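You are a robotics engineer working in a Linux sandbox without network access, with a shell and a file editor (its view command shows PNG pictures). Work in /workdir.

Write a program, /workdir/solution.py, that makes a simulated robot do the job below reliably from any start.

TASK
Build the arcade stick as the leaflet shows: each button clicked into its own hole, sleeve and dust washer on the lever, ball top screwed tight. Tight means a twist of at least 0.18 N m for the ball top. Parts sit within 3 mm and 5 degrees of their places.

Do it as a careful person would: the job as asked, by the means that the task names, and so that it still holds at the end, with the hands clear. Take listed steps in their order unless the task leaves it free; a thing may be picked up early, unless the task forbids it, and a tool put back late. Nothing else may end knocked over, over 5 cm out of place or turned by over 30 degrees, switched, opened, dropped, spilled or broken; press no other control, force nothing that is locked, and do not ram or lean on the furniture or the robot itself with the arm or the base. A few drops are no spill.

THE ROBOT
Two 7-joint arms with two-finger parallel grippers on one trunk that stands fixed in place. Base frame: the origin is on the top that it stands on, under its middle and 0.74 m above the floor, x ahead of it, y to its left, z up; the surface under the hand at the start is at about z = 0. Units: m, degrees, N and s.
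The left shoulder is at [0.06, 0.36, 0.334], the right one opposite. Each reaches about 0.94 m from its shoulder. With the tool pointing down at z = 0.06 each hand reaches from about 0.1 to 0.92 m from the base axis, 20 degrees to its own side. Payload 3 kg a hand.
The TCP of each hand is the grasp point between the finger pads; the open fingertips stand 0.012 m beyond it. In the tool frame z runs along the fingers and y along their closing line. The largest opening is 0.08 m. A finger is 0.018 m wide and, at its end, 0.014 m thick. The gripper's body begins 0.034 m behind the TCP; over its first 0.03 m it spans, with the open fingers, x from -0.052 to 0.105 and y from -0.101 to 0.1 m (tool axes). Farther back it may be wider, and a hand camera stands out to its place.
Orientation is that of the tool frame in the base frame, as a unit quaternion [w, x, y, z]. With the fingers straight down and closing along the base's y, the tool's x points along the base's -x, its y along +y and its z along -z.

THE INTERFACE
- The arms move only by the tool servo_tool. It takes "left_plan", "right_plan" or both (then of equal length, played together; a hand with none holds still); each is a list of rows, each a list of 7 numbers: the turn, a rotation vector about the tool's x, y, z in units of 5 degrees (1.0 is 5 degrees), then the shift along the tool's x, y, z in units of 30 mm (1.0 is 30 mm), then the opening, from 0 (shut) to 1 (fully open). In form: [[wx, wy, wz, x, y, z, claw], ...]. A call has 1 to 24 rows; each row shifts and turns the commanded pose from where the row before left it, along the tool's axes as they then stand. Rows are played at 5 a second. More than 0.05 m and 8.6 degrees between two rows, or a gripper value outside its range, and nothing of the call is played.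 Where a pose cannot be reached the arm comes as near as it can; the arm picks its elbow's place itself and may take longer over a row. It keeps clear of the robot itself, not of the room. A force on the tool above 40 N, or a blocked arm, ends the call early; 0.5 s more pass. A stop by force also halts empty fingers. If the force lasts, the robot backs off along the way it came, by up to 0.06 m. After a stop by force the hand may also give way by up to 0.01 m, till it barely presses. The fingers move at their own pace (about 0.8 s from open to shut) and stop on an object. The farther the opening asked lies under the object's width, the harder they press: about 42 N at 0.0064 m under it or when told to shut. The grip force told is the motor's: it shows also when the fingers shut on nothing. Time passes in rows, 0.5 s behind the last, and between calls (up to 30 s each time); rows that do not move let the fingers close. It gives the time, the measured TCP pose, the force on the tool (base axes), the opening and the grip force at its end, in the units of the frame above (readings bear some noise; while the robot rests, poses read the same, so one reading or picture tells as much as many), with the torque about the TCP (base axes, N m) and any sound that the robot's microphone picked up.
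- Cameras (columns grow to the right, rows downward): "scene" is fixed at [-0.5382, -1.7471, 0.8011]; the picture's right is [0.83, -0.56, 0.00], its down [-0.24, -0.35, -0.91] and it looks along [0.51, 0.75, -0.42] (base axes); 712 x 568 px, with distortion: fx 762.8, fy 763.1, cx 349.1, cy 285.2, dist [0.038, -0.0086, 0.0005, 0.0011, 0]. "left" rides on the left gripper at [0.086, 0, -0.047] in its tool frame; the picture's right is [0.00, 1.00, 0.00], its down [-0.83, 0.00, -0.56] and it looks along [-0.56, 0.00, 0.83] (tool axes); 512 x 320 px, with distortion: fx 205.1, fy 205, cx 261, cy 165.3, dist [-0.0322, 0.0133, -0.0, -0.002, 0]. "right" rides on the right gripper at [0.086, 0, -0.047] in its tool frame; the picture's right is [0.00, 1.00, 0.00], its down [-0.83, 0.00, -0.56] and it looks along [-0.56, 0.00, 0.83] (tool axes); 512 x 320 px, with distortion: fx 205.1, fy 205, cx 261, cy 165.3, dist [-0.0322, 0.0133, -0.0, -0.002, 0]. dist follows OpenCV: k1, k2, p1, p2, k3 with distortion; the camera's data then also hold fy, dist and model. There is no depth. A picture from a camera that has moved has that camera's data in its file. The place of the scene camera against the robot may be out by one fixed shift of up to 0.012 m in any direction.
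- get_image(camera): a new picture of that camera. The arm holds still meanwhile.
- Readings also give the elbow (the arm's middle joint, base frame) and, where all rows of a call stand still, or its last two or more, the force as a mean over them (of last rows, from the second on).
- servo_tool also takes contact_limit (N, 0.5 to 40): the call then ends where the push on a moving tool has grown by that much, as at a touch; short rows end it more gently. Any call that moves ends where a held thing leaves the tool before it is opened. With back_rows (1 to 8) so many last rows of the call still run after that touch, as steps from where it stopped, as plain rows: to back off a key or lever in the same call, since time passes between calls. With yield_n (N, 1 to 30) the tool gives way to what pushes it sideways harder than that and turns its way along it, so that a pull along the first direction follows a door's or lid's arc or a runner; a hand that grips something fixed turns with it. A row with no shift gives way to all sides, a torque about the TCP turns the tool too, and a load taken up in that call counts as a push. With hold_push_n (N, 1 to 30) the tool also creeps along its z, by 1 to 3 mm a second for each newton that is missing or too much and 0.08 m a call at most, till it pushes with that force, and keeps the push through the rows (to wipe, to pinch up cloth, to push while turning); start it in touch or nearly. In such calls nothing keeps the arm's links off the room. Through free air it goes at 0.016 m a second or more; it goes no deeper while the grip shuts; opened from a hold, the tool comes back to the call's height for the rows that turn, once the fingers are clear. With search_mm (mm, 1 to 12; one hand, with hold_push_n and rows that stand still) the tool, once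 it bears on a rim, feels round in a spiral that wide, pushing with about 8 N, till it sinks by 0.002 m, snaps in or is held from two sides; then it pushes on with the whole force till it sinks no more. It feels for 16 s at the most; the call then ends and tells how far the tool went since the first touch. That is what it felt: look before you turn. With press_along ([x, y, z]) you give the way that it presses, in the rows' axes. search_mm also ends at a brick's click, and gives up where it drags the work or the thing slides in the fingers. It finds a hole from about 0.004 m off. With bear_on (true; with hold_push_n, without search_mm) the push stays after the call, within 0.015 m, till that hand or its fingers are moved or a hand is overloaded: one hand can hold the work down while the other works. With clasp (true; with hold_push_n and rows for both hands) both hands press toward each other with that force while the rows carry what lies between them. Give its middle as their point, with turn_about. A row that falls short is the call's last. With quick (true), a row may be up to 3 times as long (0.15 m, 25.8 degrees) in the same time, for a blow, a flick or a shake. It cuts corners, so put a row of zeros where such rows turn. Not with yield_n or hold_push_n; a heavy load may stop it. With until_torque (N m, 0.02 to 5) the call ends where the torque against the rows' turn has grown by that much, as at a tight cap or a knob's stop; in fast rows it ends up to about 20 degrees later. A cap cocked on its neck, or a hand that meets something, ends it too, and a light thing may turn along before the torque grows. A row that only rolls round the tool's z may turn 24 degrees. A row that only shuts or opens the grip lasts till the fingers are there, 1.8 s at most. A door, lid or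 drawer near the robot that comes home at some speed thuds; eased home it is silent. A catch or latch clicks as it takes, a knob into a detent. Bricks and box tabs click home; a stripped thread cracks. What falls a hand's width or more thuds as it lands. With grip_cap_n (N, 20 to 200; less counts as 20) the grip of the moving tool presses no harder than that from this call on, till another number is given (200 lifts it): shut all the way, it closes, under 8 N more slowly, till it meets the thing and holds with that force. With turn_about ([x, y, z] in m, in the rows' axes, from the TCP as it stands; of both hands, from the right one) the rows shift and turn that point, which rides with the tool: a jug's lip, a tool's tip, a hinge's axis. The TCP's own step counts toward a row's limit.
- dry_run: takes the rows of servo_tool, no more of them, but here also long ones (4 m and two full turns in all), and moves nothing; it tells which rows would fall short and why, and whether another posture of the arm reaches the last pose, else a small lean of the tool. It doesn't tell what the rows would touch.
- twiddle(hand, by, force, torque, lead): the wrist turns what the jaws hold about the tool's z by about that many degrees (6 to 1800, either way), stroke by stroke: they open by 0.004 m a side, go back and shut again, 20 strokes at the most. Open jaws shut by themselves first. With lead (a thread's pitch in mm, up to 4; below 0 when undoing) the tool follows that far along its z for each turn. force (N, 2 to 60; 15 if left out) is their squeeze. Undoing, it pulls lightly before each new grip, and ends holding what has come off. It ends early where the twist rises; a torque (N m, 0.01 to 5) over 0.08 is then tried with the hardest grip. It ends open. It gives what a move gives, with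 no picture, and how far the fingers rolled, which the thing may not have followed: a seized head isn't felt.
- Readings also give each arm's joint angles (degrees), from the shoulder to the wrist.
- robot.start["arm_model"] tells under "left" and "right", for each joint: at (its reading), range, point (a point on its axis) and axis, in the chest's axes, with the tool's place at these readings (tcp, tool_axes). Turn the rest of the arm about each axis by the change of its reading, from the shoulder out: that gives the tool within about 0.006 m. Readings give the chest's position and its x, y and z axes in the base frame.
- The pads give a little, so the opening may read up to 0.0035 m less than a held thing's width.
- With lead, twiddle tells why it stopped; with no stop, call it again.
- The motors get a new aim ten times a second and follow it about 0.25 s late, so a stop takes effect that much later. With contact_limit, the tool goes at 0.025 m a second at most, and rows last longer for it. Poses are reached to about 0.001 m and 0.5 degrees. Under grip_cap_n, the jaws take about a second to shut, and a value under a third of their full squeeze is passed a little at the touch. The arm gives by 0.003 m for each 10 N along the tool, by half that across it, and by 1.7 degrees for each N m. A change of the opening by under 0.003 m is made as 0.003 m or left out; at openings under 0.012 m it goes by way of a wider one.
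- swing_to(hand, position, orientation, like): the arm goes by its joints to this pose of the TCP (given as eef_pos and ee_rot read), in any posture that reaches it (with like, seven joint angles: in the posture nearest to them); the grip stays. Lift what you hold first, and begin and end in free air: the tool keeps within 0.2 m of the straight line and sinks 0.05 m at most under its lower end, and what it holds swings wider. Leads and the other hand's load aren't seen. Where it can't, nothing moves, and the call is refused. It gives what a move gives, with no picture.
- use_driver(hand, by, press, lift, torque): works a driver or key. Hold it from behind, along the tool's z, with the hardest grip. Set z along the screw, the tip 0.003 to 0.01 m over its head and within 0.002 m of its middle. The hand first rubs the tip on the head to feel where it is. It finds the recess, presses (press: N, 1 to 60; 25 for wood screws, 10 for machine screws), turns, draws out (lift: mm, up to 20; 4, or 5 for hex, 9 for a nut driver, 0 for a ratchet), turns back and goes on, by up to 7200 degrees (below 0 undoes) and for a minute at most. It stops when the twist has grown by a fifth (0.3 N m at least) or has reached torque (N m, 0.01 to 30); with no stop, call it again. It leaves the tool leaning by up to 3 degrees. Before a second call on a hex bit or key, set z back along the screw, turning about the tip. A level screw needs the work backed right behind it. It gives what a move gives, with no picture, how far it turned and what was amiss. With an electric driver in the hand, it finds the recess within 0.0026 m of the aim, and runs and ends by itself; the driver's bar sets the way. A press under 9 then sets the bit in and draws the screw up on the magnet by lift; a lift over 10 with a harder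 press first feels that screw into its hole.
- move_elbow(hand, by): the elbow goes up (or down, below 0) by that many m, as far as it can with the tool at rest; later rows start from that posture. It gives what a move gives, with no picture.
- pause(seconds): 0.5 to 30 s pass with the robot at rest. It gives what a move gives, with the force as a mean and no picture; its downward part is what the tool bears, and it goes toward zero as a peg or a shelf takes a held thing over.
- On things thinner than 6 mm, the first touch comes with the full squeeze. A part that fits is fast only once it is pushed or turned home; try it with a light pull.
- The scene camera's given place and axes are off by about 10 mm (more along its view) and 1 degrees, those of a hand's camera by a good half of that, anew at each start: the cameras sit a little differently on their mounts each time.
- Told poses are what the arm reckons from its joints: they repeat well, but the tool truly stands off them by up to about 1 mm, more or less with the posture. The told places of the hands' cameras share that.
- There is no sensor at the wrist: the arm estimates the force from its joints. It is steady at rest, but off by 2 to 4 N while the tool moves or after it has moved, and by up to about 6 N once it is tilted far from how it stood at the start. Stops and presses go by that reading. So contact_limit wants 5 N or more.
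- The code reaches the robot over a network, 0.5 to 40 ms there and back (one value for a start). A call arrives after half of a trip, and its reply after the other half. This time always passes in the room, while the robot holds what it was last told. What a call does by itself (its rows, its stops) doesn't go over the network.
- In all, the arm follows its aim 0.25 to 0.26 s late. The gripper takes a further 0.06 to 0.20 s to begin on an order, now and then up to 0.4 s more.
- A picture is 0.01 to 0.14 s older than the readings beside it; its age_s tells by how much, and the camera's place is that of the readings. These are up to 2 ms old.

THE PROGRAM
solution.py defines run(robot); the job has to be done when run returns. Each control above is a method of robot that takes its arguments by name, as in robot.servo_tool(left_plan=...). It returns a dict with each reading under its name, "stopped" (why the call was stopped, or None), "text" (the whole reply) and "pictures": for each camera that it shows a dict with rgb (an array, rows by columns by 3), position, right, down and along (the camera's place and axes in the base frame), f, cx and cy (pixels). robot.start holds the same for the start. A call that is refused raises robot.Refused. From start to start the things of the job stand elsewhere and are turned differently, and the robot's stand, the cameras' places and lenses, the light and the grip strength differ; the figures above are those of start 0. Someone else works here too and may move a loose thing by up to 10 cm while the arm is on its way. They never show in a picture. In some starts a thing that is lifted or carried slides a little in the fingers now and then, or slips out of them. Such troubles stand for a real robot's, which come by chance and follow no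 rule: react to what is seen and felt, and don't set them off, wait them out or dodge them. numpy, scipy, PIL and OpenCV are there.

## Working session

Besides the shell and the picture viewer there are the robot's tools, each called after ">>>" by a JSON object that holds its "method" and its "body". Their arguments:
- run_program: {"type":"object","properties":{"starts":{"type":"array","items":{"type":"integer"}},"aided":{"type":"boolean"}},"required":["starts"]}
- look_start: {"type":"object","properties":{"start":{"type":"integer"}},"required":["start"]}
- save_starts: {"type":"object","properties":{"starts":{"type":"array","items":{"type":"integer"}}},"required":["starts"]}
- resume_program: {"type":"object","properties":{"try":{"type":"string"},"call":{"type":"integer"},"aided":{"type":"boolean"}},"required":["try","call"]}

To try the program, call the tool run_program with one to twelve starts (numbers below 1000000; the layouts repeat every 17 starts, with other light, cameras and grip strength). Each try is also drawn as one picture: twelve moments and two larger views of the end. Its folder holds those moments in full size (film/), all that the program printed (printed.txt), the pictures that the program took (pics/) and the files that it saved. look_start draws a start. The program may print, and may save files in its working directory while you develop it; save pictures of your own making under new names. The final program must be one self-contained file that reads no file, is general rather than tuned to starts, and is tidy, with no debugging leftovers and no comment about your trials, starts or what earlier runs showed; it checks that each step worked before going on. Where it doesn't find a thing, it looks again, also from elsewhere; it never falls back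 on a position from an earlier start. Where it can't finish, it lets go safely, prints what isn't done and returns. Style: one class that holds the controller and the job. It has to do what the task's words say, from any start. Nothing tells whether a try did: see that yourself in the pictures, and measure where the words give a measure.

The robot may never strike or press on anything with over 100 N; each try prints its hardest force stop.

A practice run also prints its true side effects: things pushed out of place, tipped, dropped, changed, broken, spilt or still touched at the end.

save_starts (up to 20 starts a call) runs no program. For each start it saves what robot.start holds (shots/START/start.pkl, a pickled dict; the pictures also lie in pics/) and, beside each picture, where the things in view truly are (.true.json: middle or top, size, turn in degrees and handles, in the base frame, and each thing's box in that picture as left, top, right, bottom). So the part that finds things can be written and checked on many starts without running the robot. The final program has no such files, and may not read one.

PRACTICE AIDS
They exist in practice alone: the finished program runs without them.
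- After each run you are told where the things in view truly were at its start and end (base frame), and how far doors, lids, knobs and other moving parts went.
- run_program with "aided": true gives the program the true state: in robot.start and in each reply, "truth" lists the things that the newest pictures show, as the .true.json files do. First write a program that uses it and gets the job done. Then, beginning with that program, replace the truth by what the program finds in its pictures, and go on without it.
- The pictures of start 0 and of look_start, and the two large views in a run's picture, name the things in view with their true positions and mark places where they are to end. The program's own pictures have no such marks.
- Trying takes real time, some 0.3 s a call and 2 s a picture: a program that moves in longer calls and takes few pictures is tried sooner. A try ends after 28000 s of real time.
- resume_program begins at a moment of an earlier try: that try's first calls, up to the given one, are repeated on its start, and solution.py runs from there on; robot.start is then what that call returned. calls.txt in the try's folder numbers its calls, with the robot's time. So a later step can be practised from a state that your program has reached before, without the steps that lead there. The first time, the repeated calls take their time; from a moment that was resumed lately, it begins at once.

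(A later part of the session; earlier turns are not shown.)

```bash
cd /workdir && ls && ls src dev && wc -l src/*
```

```text
__pycache__
dev
old
pics
runs
shots
solution.py
src
start0
view
dev:
ba0.py
base.py
build.sh
cal
cal2.pkl
cam.py
data.py
e1.py
e10.py
e2.py
e3.py
e4.py
e5.py
e6.py
e7.py
e8.py
e9.py
hook.py
kin.py
lay.py
lg.sh
mock.py
mont.py
off.py
probe.pkl
prof.py
reach.py
rid.py
show.py
sph.py
st.py
state.py
sub.py
t_cal.py
t_case.py
t_col.py
t_fit.py
t_gen.py
t_held.py
t_leaf.py
t_list.py
t_opt.py
t_probe.py
t_probe2.py
t_probe3.py
t_probe4.py
t_room.py
t_tmp.py
t_why.py
truth.py
vs.py

src:
0_head.py
1_util.py
2_arm.py
3_move.py
4_see.py
5_case.py
6_room.py
7_parts.py
8_survey.py
9_job.py
  124 src/0_head.py
  133 src/1_util.py
  230 src/2_arm.py
   97 src/3_move.py
  150 src/4_see.py
   52 src/5_case.py
   81 src/6_room.py
   87 src/7_parts.py
  135 src/8_survey.py
  358 src/9_job.py
 1447 total
```

```bash
cd /workdir && cat src/0_head.py src/1_util.py
```

```text
"""Builds the arcade stick: six buttons, then sleeve, dust washer and ball top.

Lengths are in m and angles in degrees. A pose is a 4 x 4 matrix in the base frame; the z axis
of a part's pose is its axis of symmetry and points to the end that is up in the finished stick.
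"""
from functools import cache
from itertools import product
from types import SimpleNamespace

import cv2
import numpy as np
from scipy.spatial.transform import Rotation

HANDS = ("left", "right")
OTHER = {"left": "right", "right": "left"}
UP = np.array([0.0, 0.0, 1.0])
FIXED = 1e-6

# The arm: (a, d, cos alpha, sin alpha) of each link, and how readings become joint angles.
LINKS = ((0, 0, 1, 0), (0, 0, 0, -1), (0, 0.316, 0, 1), (0.0825, 0, 0, 1),
         (-0.0825, 0.384, 0, -1), (0, 0, 0, 1), (0.088, 0, 0, 1))
WRIST_TO_TCP = 0.207
JOINT_SIGN = {"left": np.array([-1, 1, -1, -1, -1, -1, -1]),
              "right": np.array([1, 1, 1, -1, 1, -1, 1])}
JOINT_ZERO = np.array([0, 0, 0, 0, 0, 180, 180])
# The usual posture, and two with the wrist turned outward that reach close to the arm's own foot.
SEEDS = np.array([(0.0, 10, 0, 125, 0, 45, 0), (12, 15, 0, 165, 140, 0, 0), (-12, 15, 0, 165, -140, 0, 0)])
PARKED = {"left": np.array([0.0, -35, 0, 120, 0, 95, 0]),
          "right": np.array([-30.0, -35, 0, 120, 0, 95, -30])}
OPENING, GAPE = 0.08, 0.013
GROOVE, FINGERTIP = 0.004, 0.012
LENS = np.array([0.086, 0.0, -0.047])
LENS_TILT = 34.2

# Balls that cover the robot: (link, x, y, z, radius), or (x, y, z, radius) in the tool frame.
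ARM_BALLS = np.array([
    (0, 0, 0, -.11, .058), (0, 0, 0, -.17, .058), (0, 0, -.03, 0, .058), (0, 0, -.075, 0, .058),
    (0, 0, -.035, -.06, .055), (1, 0, 0, .03, .058), (1, 0, 0, .075, .058),
    (1, 0, -.06, .035, .055), (1, 0, -.12, 0, .058), (1, 0, -.17, 0, .058),
    (2, 0, 0, -.1, .06), (2, .01, .01, -.06, .055), (2, .045, .03, -.03, .055),
    (2, .08, .06, 0, .055), (2, .08, .02, 0, .055), (3, 0, 0, .02, .055), (3, 0, 0, .06, .055),
    (3, -.04, .03, .03, .055), (3, -.08, .095, 0, .06), (3, -.08, .06, 0, .055),
    (4, 0, 0, -.22, .06), (4, 0, .04, -.17, .05), (4, 0, .075, -.13, .035),
    (4, 0, .085, -.09, .035), (4, 0, .09, -.05, .035), (4, 0, .04, 0, .052),
    (4, 0, .08, 0, .052), (5, 0, 0, 0, .052), (5, .044, 0, 0, .05), (5, .088, -.01, 0, .05),
    (5, .088, .035, 0, .052), (6, 0, 0, .07, .048)])
COLUMN, FOREARM = slice(0, 10), slice(23, None)
HAND_BALLS = np.array(
    [(x, y, -.045, .011) for x in (-.011, .011) for y in np.linspace(-.094, .094, 16)]
    + [(0, y, -.078, .029) for y in np.linspace(-.078, .078, 7)]
    + [(0, y, -.125, .034) for y in (-.07, -.035, .035, .07)]
    + [(-.044, y, z, .014) for y in (-.009, .009) for z in (-.056, -.075)]
    + [(x, y, z, .011) for y in (-.007, .007)
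       for x, z in ((.099, -.054), (.107, -.066), (.095, -.074), (.087, -.062), (.06, -.083))])
FINGER_BALLS = np.array(
    [(x, y, .0075, .005) for x in (-.0045, .0045) for y in (.0045, .0115)]
    + [(0, .008, -.002, .01), (0, .015, -.016, .011), (0, .017, -.028, .012)])

# The arms' feet and the mast between them: place, pitch, half sizes and rounding. They include
# the distance that the robot itself keeps from them.
STAND = [((0.06, y, 0), 0, (0.095, 0.095, 0.16), 0.095) for y in (-0.36, 0.36)] + [
    ((0.01, y, 0), 0, (0.142, 0.11, 0.07), 0.1) for y in (-0.36, 0.36)] + [
    ((-0.03, 0, 0), 0, (0.06, 0.06, 0.11), 0.06), ((-0.05, 0, 0), 0, (0.095, 0.035, 0.118), 0.01),
    ((-0.01, 0, 0), -14, (0.035, 0.035, 1.3), 0.035)]
WALLS = np.array([0.72, 0.55])

# Half sizes of the leaflets, which lean back, and of the block with three pegs.
LEAFLET, LEAFLET_PITCH = np.array([0.1525, 0.21, 0.003]), -60
BLOCK = np.array([0.095, 0.03, 0.01])

# The case, in its own frame; its origin is the middle of the panel.
PANEL = 0.0524
CASE = np.array([0.14, 0.085, PANEL])
LEVER = (-0.078, 0.008)
LEVER_TOP = 0.088
HOLES = {"pink": (0.093, 0.031), "teal": (0.052, 0.034), "yellow": (0.012, 0.020),
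         "blue": (0.087, -0.011), "orange": (0.046, -0.008), "white": (0.006, -0.022)}
RINGS = np.array([(*LEVER, 0.0297)] + [(*hole, 0.0181) for hole in HOLES.values()])

# The parts, about their origins.
#   outline: (radius, height) along the coloured surface; drums: (radius, from, to) of what covers it
#   foot, top: how far it reaches down and up; size: the radius of the blob that it makes
#   rests: (lean, height) for each way that it can lie; hold: the height at which it is gripped
#   slack: how far it may slide in the fingers; release: the opening that lets it go
#   seat: its height over the panel once in place; entry: how far over that it meets hole or lever
#   drop: how far over the seat it is let go; proud: from how far over it it can be fastened
#   straddle, push: the opening and the forces with which the fingertips press it home
BUTTON = SimpleNamespace(
    outline=((0.012, -0.0258), (0.012, -0.0198), (0.013, -0.0198), (0.0147, -0.016),
             (0.0147, -0.0018), (0.01675, -0.0018), (0.01675, 0.0012), (0.0123, 0.0017),
             (0.0123, 0.0055), (0.008, 0.0068), (0, 0.0072)),
    drums=((0.01675, -0.0258, 0.0017), (0.0123, 0, 0.0072)),
    radius=0.01675, foot=0.0258, top=0.0072, size=0.017,
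    rests=((0, 0.0258), (82, 0.0168), (180, 0.0072)), hold=0, slack=0.004, release=0.04,
    seat=0.0016, entry=0.024, drop=0.009, proud=0.02, straddle=0, push=(16, 28))
SLEEVE = SimpleNamespace(
    outline=((0.00675, -0.015), (0.00675, 0.015)), drums=((0.00675, -0.015, 0.015),),
    radius=0.00675, foot=0.015, top=0.015, size=0.009,
    rests=((0, 0.015), (90, 0.00675)), hold=0.009, slack=0.003, release=0.024,
    seat=0.0106, entry=0.04, drop=0.006, proud=0.003)
WASHER = SimpleNamespace(
    outline=((0.019, -0.001), (0.019, 0.001)), drums=((0.019, -0.001, 0.001),),
    radius=0.019, foot=0.001, top=0.001, size=0.018,
    rests=((0, 0.013), (0, 0.001)), hold=0, slack=0.008, release=0.058,
    seat=0.001, entry=0.036, drop=0.01, proud=0.03, straddle=0.02, push=(5,))
BALL = SimpleNamespace(
    outline=[(0.0175 * np.cos(a), 0.0175 * np.sin(a)) for a in np.linspace(-1.23, 1.5, 24)],
    drums=((0.0175, -0.0175, 0.0175),),
    radius=0.0175, foot=0.0165, top=0.0175, size=0.0175,
    rests=((0, 0.0165),), hold=0, slack=0.002, release=0.046,
    seat=0.0421, entry=0.011, drop=0.006, proud=0.008)
SHAPES = {**dict.fromkeys(HOLES, BUTTON), "sleeve": SLEEVE, "washer": WASHER, "ball": BALL}
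# Hue, how far it may be off, and the saturation from which a colour counts.
COLOURS = {"pink": (336, 20, 0.12), "teal": (183, 22, 0.15), "yellow": (47, 10, 0.36),
           "blue": (221, 16, 0.2), "orange": (24, 10, 0.45), "sleeve": (2, 14, 0.38),
           "ball": (2, 12, 0.35), "case": (255, 28, 0.03), "block": (21, 10, 0.2)}

# Screwing: the turn of one stroke, the turn that the thread takes, and the twist that is tight.
STROKE, THREAD, TIGHT = 200, 2200, 0.18
# Grasps: the tilts of the tool that are tried, and where a grasp at the pads' corner holds a part.
TILTS = (0, -6, 6, -12, 12, -18, 18, -26, 26, -34, 34, 42, 48, 54, 60)
CORNERS = np.array([(side * x, 0, z) for side in (-1, 1) for x, z in ((0.007, 0.008), (0.011, 0.013))])
# What it costs, as plans are rated, to set a part down and take it anew.
DETOUR = 4

def pose(place=(0, 0, 0), yaw=0.0, pitch=0.0):
    matrix = np.eye(4)
    matrix[:3, :3] = Rotation.from_euler("ZY", (yaw, pitch), degrees=True).as_matrix()
    matrix[:3, 3] = place
    return matrix


def hand_pose(place, yaw=0.0, tilt=0.0):
    """The tool pointing down; a positive tilt raises the camera's side."""
    return pose(place, yaw, 180 + tilt)


def bearing(vector):
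    return np.degrees(np.arctan2(vector[1], vector[0]))


def facing(axis, place=(0, 0, 0)):
    """A pose whose z runs along the axis and whose y is level."""
    return pose(place, bearing(axis), lean(axis))


def lean(axis):
    """The angle between an axis and straight up."""
    return np.degrees(np.arctan2(length(axis[..., :2]), axis[..., 2]))


def level(matrix, distance):
    """How much of a level shift by that distance can fall on each axis of a pose."""
    return distance * length(matrix[:2, :3].T)


def shifted(matrix, by):
    moved = np.array(matrix)
    moved[..., :3, 3] += by
    return moved


def nudged(matrix, by):
    """The pose shifted by by[:3] and turned in place by the rotation vector by[3:], in radians."""
    moved = shifted(matrix, by[:3])
    moved[:3, :3] = cv2.Rodrigues(np.array(by[3:], float))[0] @ matrix[:3, :3]
    return moved


def carry(matrix, points):
    return np.asarray(points) @ np.swapaxes(matrix[..., :3, :3], -1, -2) + (
        matrix[:3, 3] if matrix.ndim == 2 else matrix[..., None, :3, 3])


def length(vectors):
    return np.linalg.norm(vectors, axis=-1)


def unit(vectors):
    return vectors / np.maximum(length(vectors), 1e-12)[..., None]


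def circle(count):
    angles = np.linspace(0, 2 * np.pi, count, endpoint=False)
    return np.stack([np.cos(angles), np.sin(angles), 0 * angles], -1)


def lattice(xs, ys, z):
    x, y = np.meshgrid(xs, ys, indexing="ij")
    return np.stack([x, y, np.full_like(x, z)], -1)


def ramp(values, start, end):
    return np.clip((values - start) / (end - start), 0, 1)


def cramp(gaps):
    """What a narrow gap adds to the cost of a plan."""
    return np.where(gaps > 0.002, 6 * ramp(gaps, 0.025, 0) ** 2, np.inf)


def cheapest(plans):
    return min(plans, key=lambda plan: plan.cost)


@cache
def surface(name):
    """Points all over a part's coloured surface."""
    corners = np.array(SHAPES[name].outline)
    outline = np.concatenate([np.linspace(a, b, int(length(b - a) / 0.001) + 2)
                              for a, b in zip(corners, corners[1:])])
    return (outline[:, None, :1] * circle(72) + outline[:, None, 1:] * UP).reshape(-1, 3)


def between_pads(shape, tool, part):
    """A part's pose in the tool frame, once the pads have centred it and squared it up."""
    held = np.linalg.inv(tool) @ part
    axis = held[:3, 2] * (-1 if shape.top == shape.foot and held[2, 2] > 0 else 1)
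    return pose(held[:3, 3] * [1, 0, 1], 0, bearing(axis[[2, 0]]))


def blur(image, sigma):
    return cv2.GaussianBlur(np.asarray(image, np.float32), (0, 0), sigma)


def sample(image, pixels):
    pixels = np.clip(pixels, -9999, 9999).astype(np.float32)
    return cv2.remap(image, pixels, None, cv2.INTER_CUBIC, borderMode=cv2.BORDER_REPLICATE)


def project(view, points):
    """The pixels of points that are given in the camera's frame."""
    depth = np.maximum(points[..., 2], 0.3 * length(points))
    x, y = points[..., 0] / depth, points[..., 1] / depth
    k1, k2, p1, p2, k3 = view.distortion
    square = x * x + y * y
    gain = 1 + square * (k1 + square * (k2 + square * k3)) + 2 * (p1 * y + p2 * x)
    bent = np.stack([x * gain + p2 * square, y * gain + p1 * square], -1)
    return bent * np.diag(view.lens)[:2] + view.lens[:2, 2]


def prism(middle, halves, rounding=0.0):
    """An obstacle: a box with these half sizes about a pose, its edges along z rounded."""
    return np.r_[np.linalg.inv(middle)[:3].ravel(), halves, rounding].astype(np.float32)


def prism_distance(points, prisms):
    """The distance of each point from each prism, below 0 inside."""
    def joined(a, b):
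        return np.where((a > 0) & (b > 0), np.sqrt(a * a + b * b), np.maximum(a, b))

    points, rows = np.asarray(points, np.float32), np.transpose(prisms)
    x, y, z = (np.abs(points @ rows[4 * k:4 * k + 3] + rows[4 * k + 3]) - rows[12 + k]
               for k in range(3))
    return joined(joined(x + rows[15], y + rows[15]) - rows[15], z)
```

```bash
cd /workdir && cat src/2_arm.py src/3_move.py
```

```text
class ArcadeStickBuilder:
    """The controller and the job."""

    def __init__(self, robot):
        self.robot = robot
        self.readings = dict(robot.start)
        model = robot.start["arm_model"]
        self.limits = {hand: np.array(model[hand]["range"]).T for hand in HANDS}
        self.shoulder = {hand: np.add(model[hand]["point"][0], robot.start["chest position"])
                         for hand in HANDS}
        self.opening = {hand: OPENING for hand in HANDS}
        self.load = {hand: np.zeros((0, 4)) for hand in HANDS}
        self.mount = {hand: np.zeros(6) for hand in HANDS}
        self.white = {}
        self.bias = 0.6
        self.random = np.random.default_rng(0)
        self.sounds = ""
        self.case = None
        self.parts = {}
        self.hints = {}
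        self.held = None
        self.placed = False
        self.balked = 0
        self.turned = 0
        self.tried = []
        self.done = []
        self.leaflets = []
        self.block = []
        self.bare = np.zeros((0, 3))
        self.stand = [prism(pose(place, 0, pitch), halves, rounding)
                      for place, pitch, halves, rounding in STAND]
        self.scenery = [prism(pose((0.8, 0, 0)), (0.8 - front, 2, height))
                        for front, height in ((0.1, 0.1), (0.4, 0.19), (0.45, 0.29))]

    # Kinematics and clearance

    def tool(self, hand):
        matrix = pose(self.readings[f"{hand}_eef_pos"])
        turn = Rotation.from_quat(self.readings[f"{hand}_ee_rot"], scalar_first=True)
        matrix[:3, :3] = turn.as_matrix()
        return matrix

    def joints(self, hand):
        return np.array(self.readings[f"{hand}_joint angles"])

    def width(self, hand):
        return self.readings[f"{hand}_gripper_width"]

    def frames(self, hand, joints):
        """The poses of the seven links and of the tool, for any array of postures."""
        angles = np.radians(joints * JOINT_SIGN[hand] + JOINT_ZERO)
        cos, sin, one = np.cos(angles), np.sin(angles), np.ones_like(angles)
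        a, d, ca, sa = np.array(LINKS).T
        steps = np.stack([cos, -sin, 0 * one, a * one,
                          sin * ca, cos * ca, -sa * one, -d * sa * one,
                          sin * sa, cos * sa, ca * one, d * ca * one,
                          0 * one, 0 * one, 0 * one, one], -1).reshape(*angles.shape, 4, 4)
        chain = [shifted(steps[..., 0, :, :], self.shoulder[hand])]
        for link in range(1, 7):
            chain.append(chain[-1] @ steps[..., link, :, :])
        chain.append(shifted(chain[-1], WRIST_TO_TCP * chain[-1][..., :3, 2]))
        return np.stack(chain, -3)

    def strain(self, hand, joints):
        """How far each joint is from where it is at ease, from -1 to 1."""
        low, high = self.limits[hand]
        strain = (2 * joints - low - high) / (high - low)
        outward = np.abs(joints[:, 4]) > 115
        strain[outward, 4] = (joints[outward, 4] - 145 * np.sign(joints[outward, 4])) / 40
        return strain

    def solve(self, hand, goals, joints, rounds=8):
        """Leads each posture to its goal; returns the postures and which of them got there."""
        low, high = self.limits[hand] + [[3, 3, 3, 32, 3, 3, 4], [-3, -3, -3, -1.5, -3, -3, -4]]
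        for left in range(rounds, -1, -1):
            frames = self.frames(hand, joints)
            tool, axes = frames[:, 7], frames[:, :7, :3, 2] * JOINT_SIGN[hand][:, None]
            turn = np.cross(tool[:, :3, :3], goals[:, :3, :3], axis=1).sum(2) / 2
            error = np.concatenate([goals[:, :3, 3] - tool[:, :3, 3], 0.25 * turn], 1)
            if not left:
                aligned = (tool[:, :3, :3] * goals[:, :3, :3]).sum((1, 2)) > 2
                return joints, (length(error) < 4e-4) & aligned
            error *= 0.12 / np.maximum(length(error), 0.12)[:, None]
            levers = tool[:, None, :3, 3] - frames[:, :7, :3, 3]
            rates = np.concatenate([np.cross(axes, levers), 0.25 * axes], 2)
            freedom = np.clip(np.minimum(joints - low, high - joints) / 6, 0.02, 1)
            strain = self.strain(hand, joints)
            ease = -(left > 7) * (0.12 * strain * [0.3, 0.3, 1, 0, 1, 0, 0.3] + 0.2 * strain ** 9)
            spread = rates * freedom[..., None]
            gram = np.swapaxes(rates, 1, 2) @ spread + 2e-5 * np.eye(6)
            rest = error - np.einsum("nj,njk->nk", ease, rates)
            step = ease + (spread @ np.linalg.solve(gram, rest[..., None]))[..., 0]
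            step *= 0.5 / np.maximum(np.abs(step).max(1), 0.5)[:, None]
            joints = np.clip(joints + np.degrees(step), low, high)

    def postures(self, hand, goals):
        """Postures that reach the goals, and which goal each of them reaches."""
        wrists = goals[:, :3, 3] - WRIST_TO_TCP * goals[:, :3, 2] - self.shoulder[hand]
        seed, index = np.nonzero((SEEDS[:, 4:5] == 0) | (length(wrists[:, :2]) < 0.28))
        joints, goals = SEEDS[seed], goals[index]
        sign, middle = JOINT_SIGN[hand][0], self.limits[hand][:, 6].mean()
        joints[:, 0] += sign * bearing(wrists[index].T)
        rest = np.swapaxes(self.frames(hand, joints)[:, 7, :3, :3], 1, 2) @ goals[:, :3, :3]
        roll = bearing((rest[:, 0, 0] + rest[:, 1, 1], rest[:, 1, 0] - rest[:, 0, 1]))
        joints[:, 6] = (sign * roll - middle + 180) % 360 - 180 + middle
        joints, reached = self.solve(hand, goals, joints, rounds=28)
        return joints[reached], index[reached]

    def balls(self, hand, joints, width, load):
        frames = self.frames(hand, joints)
        finger = FINGER_BALLS + [0, width / 2, 0, 0]
        on_tool = np.concatenate([HAND_BALLS, finger, finger * [1, -1, 1, 1], load])
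        links = frames[:, ARM_BALLS[:, 0].astype(int)]
        arm = np.einsum("nbij,bj->nbi", links[..., :3, :3], ARM_BALLS[:, 1:4]) + links[..., :3, 3]
        centres = np.concatenate([arm, carry(frames[:, 7], on_tool[:, :3])], 1)
        return centres, np.concatenate([ARM_BALLS[:, 4], on_tool[:, 3]])

    def obstacles(self, but=None):
        things = self.scenery + self.block
        if self.case is not None:
            foot = shifted(self.case, -PANEL * UP)
            things += [prism(foot, CASE, 0.012),
                       prism(foot @ pose((*LEVER, 0)), (0.005, 0.005, LEVER_TOP), 0.005)]
        for name in self.parts.keys() - {but}:
            shape = SHAPES[name]
            part = self.seat(name) if name in self.done else self.parts[name]
            things += [prism(part @ pose((low + high) / 2 * UP), (radius, radius, (high - low) / 2), radius)
                       for radius, low, high in shape.drums]
        return things

    def room(self, points, obstacles):
        """How far points are from the table, the walls, the robot's stand and the obstacles."""
        return np.minimum.reduce([prism_distance(points, self.stand + obstacles).min(-1),
                                  points[..., 2], (WALLS - points[..., :2]).min(-1)])

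    def clearance(self, hand, joints, obstacles, width=None, load=None):
        """For each posture, the least gap between this arm and anything else or itself."""
        def between(a, radii_a, b, radii_b):
            squares = ((a * a).sum(2)[..., None] + (b * b).sum(2)[:, None]
                       - 2 * a @ np.swapaxes(b, 1, 2))
            return (np.sqrt(np.abs(squares)) - radii_a[:, None] - radii_b).min((1, 2))

        other = OTHER[hand]
        centres, radii = self.balls(hand, joints, self.width(hand) if width is None else width,
                                    self.load[hand] if load is None else load)
        posture = self.joints(other) if width is None else PARKED[other]
        far = self.balls(other, posture[None], self.width(other), self.load[other])
        room = self.room(centres[:, COLUMN.stop:], obstacles) - radii[COLUMN.stop:]
        first_finger = len(ARM_BALLS) - COLUMN.stop + len(HAND_BALLS)
        room[:, first_finger:] *= 1 if width is None else 4
        return np.minimum.reduce([
            room.min(1), between(centres, radii, *far) - 0.03,
            between(centres[:, FOREARM], radii[FOREARM], centres[:, COLUMN], radii[COLUMN]) - 0.005])

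    def rate(self, hand, ways, obstacles, width, load=None):
        """Rates ways, each a few poses in a row, by clearance and ease.

        Returns each way's cost (infinite where it can't be gone) and the posture at its first pose.
        """
        ways = np.asarray(ways)
        load = np.zeros((0, 4)) if load is None else load
        costs, starts = np.full(len(ways), np.inf), np.zeros((len(ways), 7))
        joints, index = self.postures(hand, ways[:, 0])
        first, gap, strain = joints, np.full(len(index), np.inf), np.zeros(len(index))
        for step in range(ways.shape[1]):
            if not len(index):
                return costs, starts
            before = joints
            joints, good = self.solve(hand, ways[index, step], joints, rounds=6 if step else 0)
            gap = np.minimum(gap, self.clearance(hand, joints, obstacles, width, load))
            stretch = np.clip((60 - joints[:, 3]) / 20, 0, None)
            jump = np.abs(joints - before).max(1)
            strain = np.maximum(strain, (self.strain(hand, joints) ** 8).sum(1) + stretch
                                + (joints[:, 4] / 100) ** 2 + (jump / 30) ** 2)
            good &= np.isfinite(cramp(gap)) & (jump < 45)
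            joints, index, first, gap, strain = (
                values[good] for values in (joints, index, first, gap, strain))
        cost = strain + cramp(gap)
        for k in np.argsort(-cost):
            costs[index[k]], starts[index[k]] = cost[k], first[k]
        return costs, starts

    def route(self, hand, goal):
        """Postures that lead to the goal by free, nearly straight swings."""
        start, obstacles = self.joints(hand), self.obstacles()
        ends = np.array([start, goal])
        end_gaps = self.clearance(hand, ends, obstacles) - 0.003

        def free(a, b):
            share = np.linspace(0, 1, int(length(b - a) / 4) + 3)[:, None]
            path = a + share * (b - a)
            tips = self.frames(hand, path)[:, 7, :3, 3]
            if (length(tips - tips[0] - share * (tips[-1] - tips[0])).max() > 0.16
                    or tips[:, 2].min() < tips[[0, -1], 2].min() - 0.03):
                return False
            need = np.minimum((end_gaps + margin * length(path[:, None] - ends) / 75).min(1), margin)
            return all((self.clearance(hand, path[k::4], obstacles) > need[k::4]).all()
                       for k in (2, 0, 1, 3) if k < len(path))

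        margin = 0.03
        if free(start, goal):
            return [goal]
        low, high = self.limits[hand]
        trees = [[[start]], [[goal]]]
        for attempt in range(1200):
            side, scatter = attempt % 2, min(attempt // 8 / 4, 1)
            margin = np.interp(attempt, (30, 200), (0.03, 0.008))
            branch = trees[side][self.random.integers(len(trees[side])) if scatter else -1]
            if attempt % 4 < 2 or scatter < 1:
                rise = self.random.normal(0.045 * (1 + scatter) * UP, 0.06 * scatter)
                raised = shifted(self.frames(hand, branch[-1][None])[:, 7], rise)
                via = self.solve(hand, raised, branch[-1][None], rounds=6)[0][0]
            else:
                via = branch[-1] + self.random.normal(0, 25, 7) * self.random.random()
            pull = 0.6 * scatter * self.random.random() * self.random.random(7)
            via = np.clip(via + pull * (ends[1 - side] - via), low + 2, high - 2)
            if not free(branch[-1], via):
                continue
            trees[side].append(branch + [via])
            nearest = min(trees[1 - side], key=lambda nodes: length(nodes[-1] - via))
            if free(via, nearest[-1]):
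                nodes = (branch + [via] + nearest[::-1])[::1 - 2 * side]
                kept = [0]
                while kept[-1] < len(nodes) - 1:
                    kept.append(next(k for k in range(len(nodes) - 1, kept[-1], -1)
                                     if k == kept[-1] + 1 or free(nodes[kept[-1]], nodes[k])))
                return [nodes[k] for k in kept[1:]]
        raise RuntimeError(f"the {hand} arm finds no way")

    # Motion

    def act(self, control, **arguments):
        reply = getattr(self.robot, control)(**arguments)
        self.readings.update(reply)
        self.sounds += str(reply.get("heard", ""))
        return reply

    def rows(self, hand, goals, pace, swivel):
        """Rows that lead the tool straight from pose to pose, by steps of at most that size."""
        rows, now = [], self.tool(hand)
        for goal in goals:
            turn = Rotation.from_matrix(now[:3, :3].T @ goal[:3, :3]).as_rotvec(degrees=True)
            shift = now[:3, :3].T @ (goal[:3, 3] - now[:3, 3])
            count = int(max(length(shift) / pace, length(turn) / swivel)) + 1
            for k in range(count):
                along = Rotation.from_rotvec(-turn * k / count, degrees=True).apply(shift)
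                rows.append([*turn / count / 5, *along / count / 0.03, self.opening[hand] / OPENING])
            now = goal
        return np.array(rows)

    def glide(self, hand, *goals, pace=0.03, **options):
        return self.play(hand, self.rows(hand, goals, pace, 7), **options)

    def play(self, hand, rows, **options):
        """Plays any number of rows; returns why they stopped early, or None."""
        rows = np.array(rows, float)
        rows[:, 6] = self.opening[hand] / OPENING
        for batch in np.array_split(rows, (len(rows) + 23) // 24):
            stopped = self.act("servo_tool", **{f"{hand}_plan": batch.tolist()}, **options)["stopped"]
            if stopped:
                return stopped
        return None

    def feel(self, hand, goal, force, pace=0.0015):
        """Goes slowly down to a goal, or until it touches; returns how far above the goal it is."""
        self.glide(hand, goal, pace=pace, contact_limit=force)
        return self.tool(hand)[2, 3] - goal[2, 3]

    def bear_down(self, hand, force, rows, **options):
        """Pushes straight down with that force for so many rows."""
        self.play(hand, np.zeros((rows, 7)), hold_push_n=force,
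                  press_along=(-self.tool(hand)[2, :3]).tolist(), **options)

    def roll(self, hand, turn, **options):
        """Turns the tool about its own axis; returns the twist that it feels afterwards."""
        count = int(np.ceil(abs(turn) / 20))
        if self.play(hand, [[0, 0, turn / count / 5, 0, 0, 0, 0]] * count, **options):
            raise RuntimeError(f"the {hand} hand can't turn")
        return self.readings[f"{hand}_ft_torque"][2]

    def move(self, hand, *goals, pace=0.03, within=0.004):
        """Glides through free air and corrects until the tool is that near to the last goal."""
        stopped = self.glide(hand, *goals, pace=pace)
        for _ in range(3):
            miss = length(self.tool(hand)[:3, 3] - goals[-1][:3, 3])
            if stopped or miss > 0.01:
                raise RuntimeError(f"the {hand} arm was held up ({stopped or 'out of reach'})")
            if miss < within:
                return
            stopped = self.glide(hand, goals[-1], pace=pace)

    def grip(self, hand, opening):
        self.opening[hand] = opening
        self.play(hand, np.zeros((2, 7)))

    def swing(self, hand, goal):
        """Takes the arm to a posture, round whatever is in the way."""
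        if np.abs(goal - self.joints(hand)).max() > 1:
            for joints in self.route(hand, goal):
                self.leg(hand, joints)

    def leg(self, hand, goal, halvings=3):
        """One straight swing. Close to the robot's body, where that is refused, the tool glides."""
        path = np.linspace(self.joints(hand), goal, 7)
        tools = self.frames(hand, path)[1:, 7]
        turn = Rotation.from_matrix(tools[-1, :3, :3]).as_quat(scalar_first=True)
        try:
            stopped = self.act("swing_to", hand=hand, position=tools[-1, :3, 3].tolist(),
                               orientation=turn.tolist(), like=goal.tolist())["stopped"]
        except self.robot.Refused:
            if halvings and np.abs(goal - path[0])[:6].max() > 30:
                self.leg(hand, path[3], halvings - 1)
                self.leg(hand, goal, halvings - 1)
                return
            stopped = self.glide(hand, *tools)
        if stopped or length(self.tool(hand)[:3, 3] - tools[-1, :3, 3]) > 0.01:
            raise RuntimeError(f"the {hand} arm was held up ({stopped or 'out of reach'})")

    def parked(self, hand):
        return np.abs(PARKED[hand] - self.joints(hand)).max() < 10

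    def park(self, hand):
        if not self.parked(hand):
            self.swing(hand, PARKED[hand])
```

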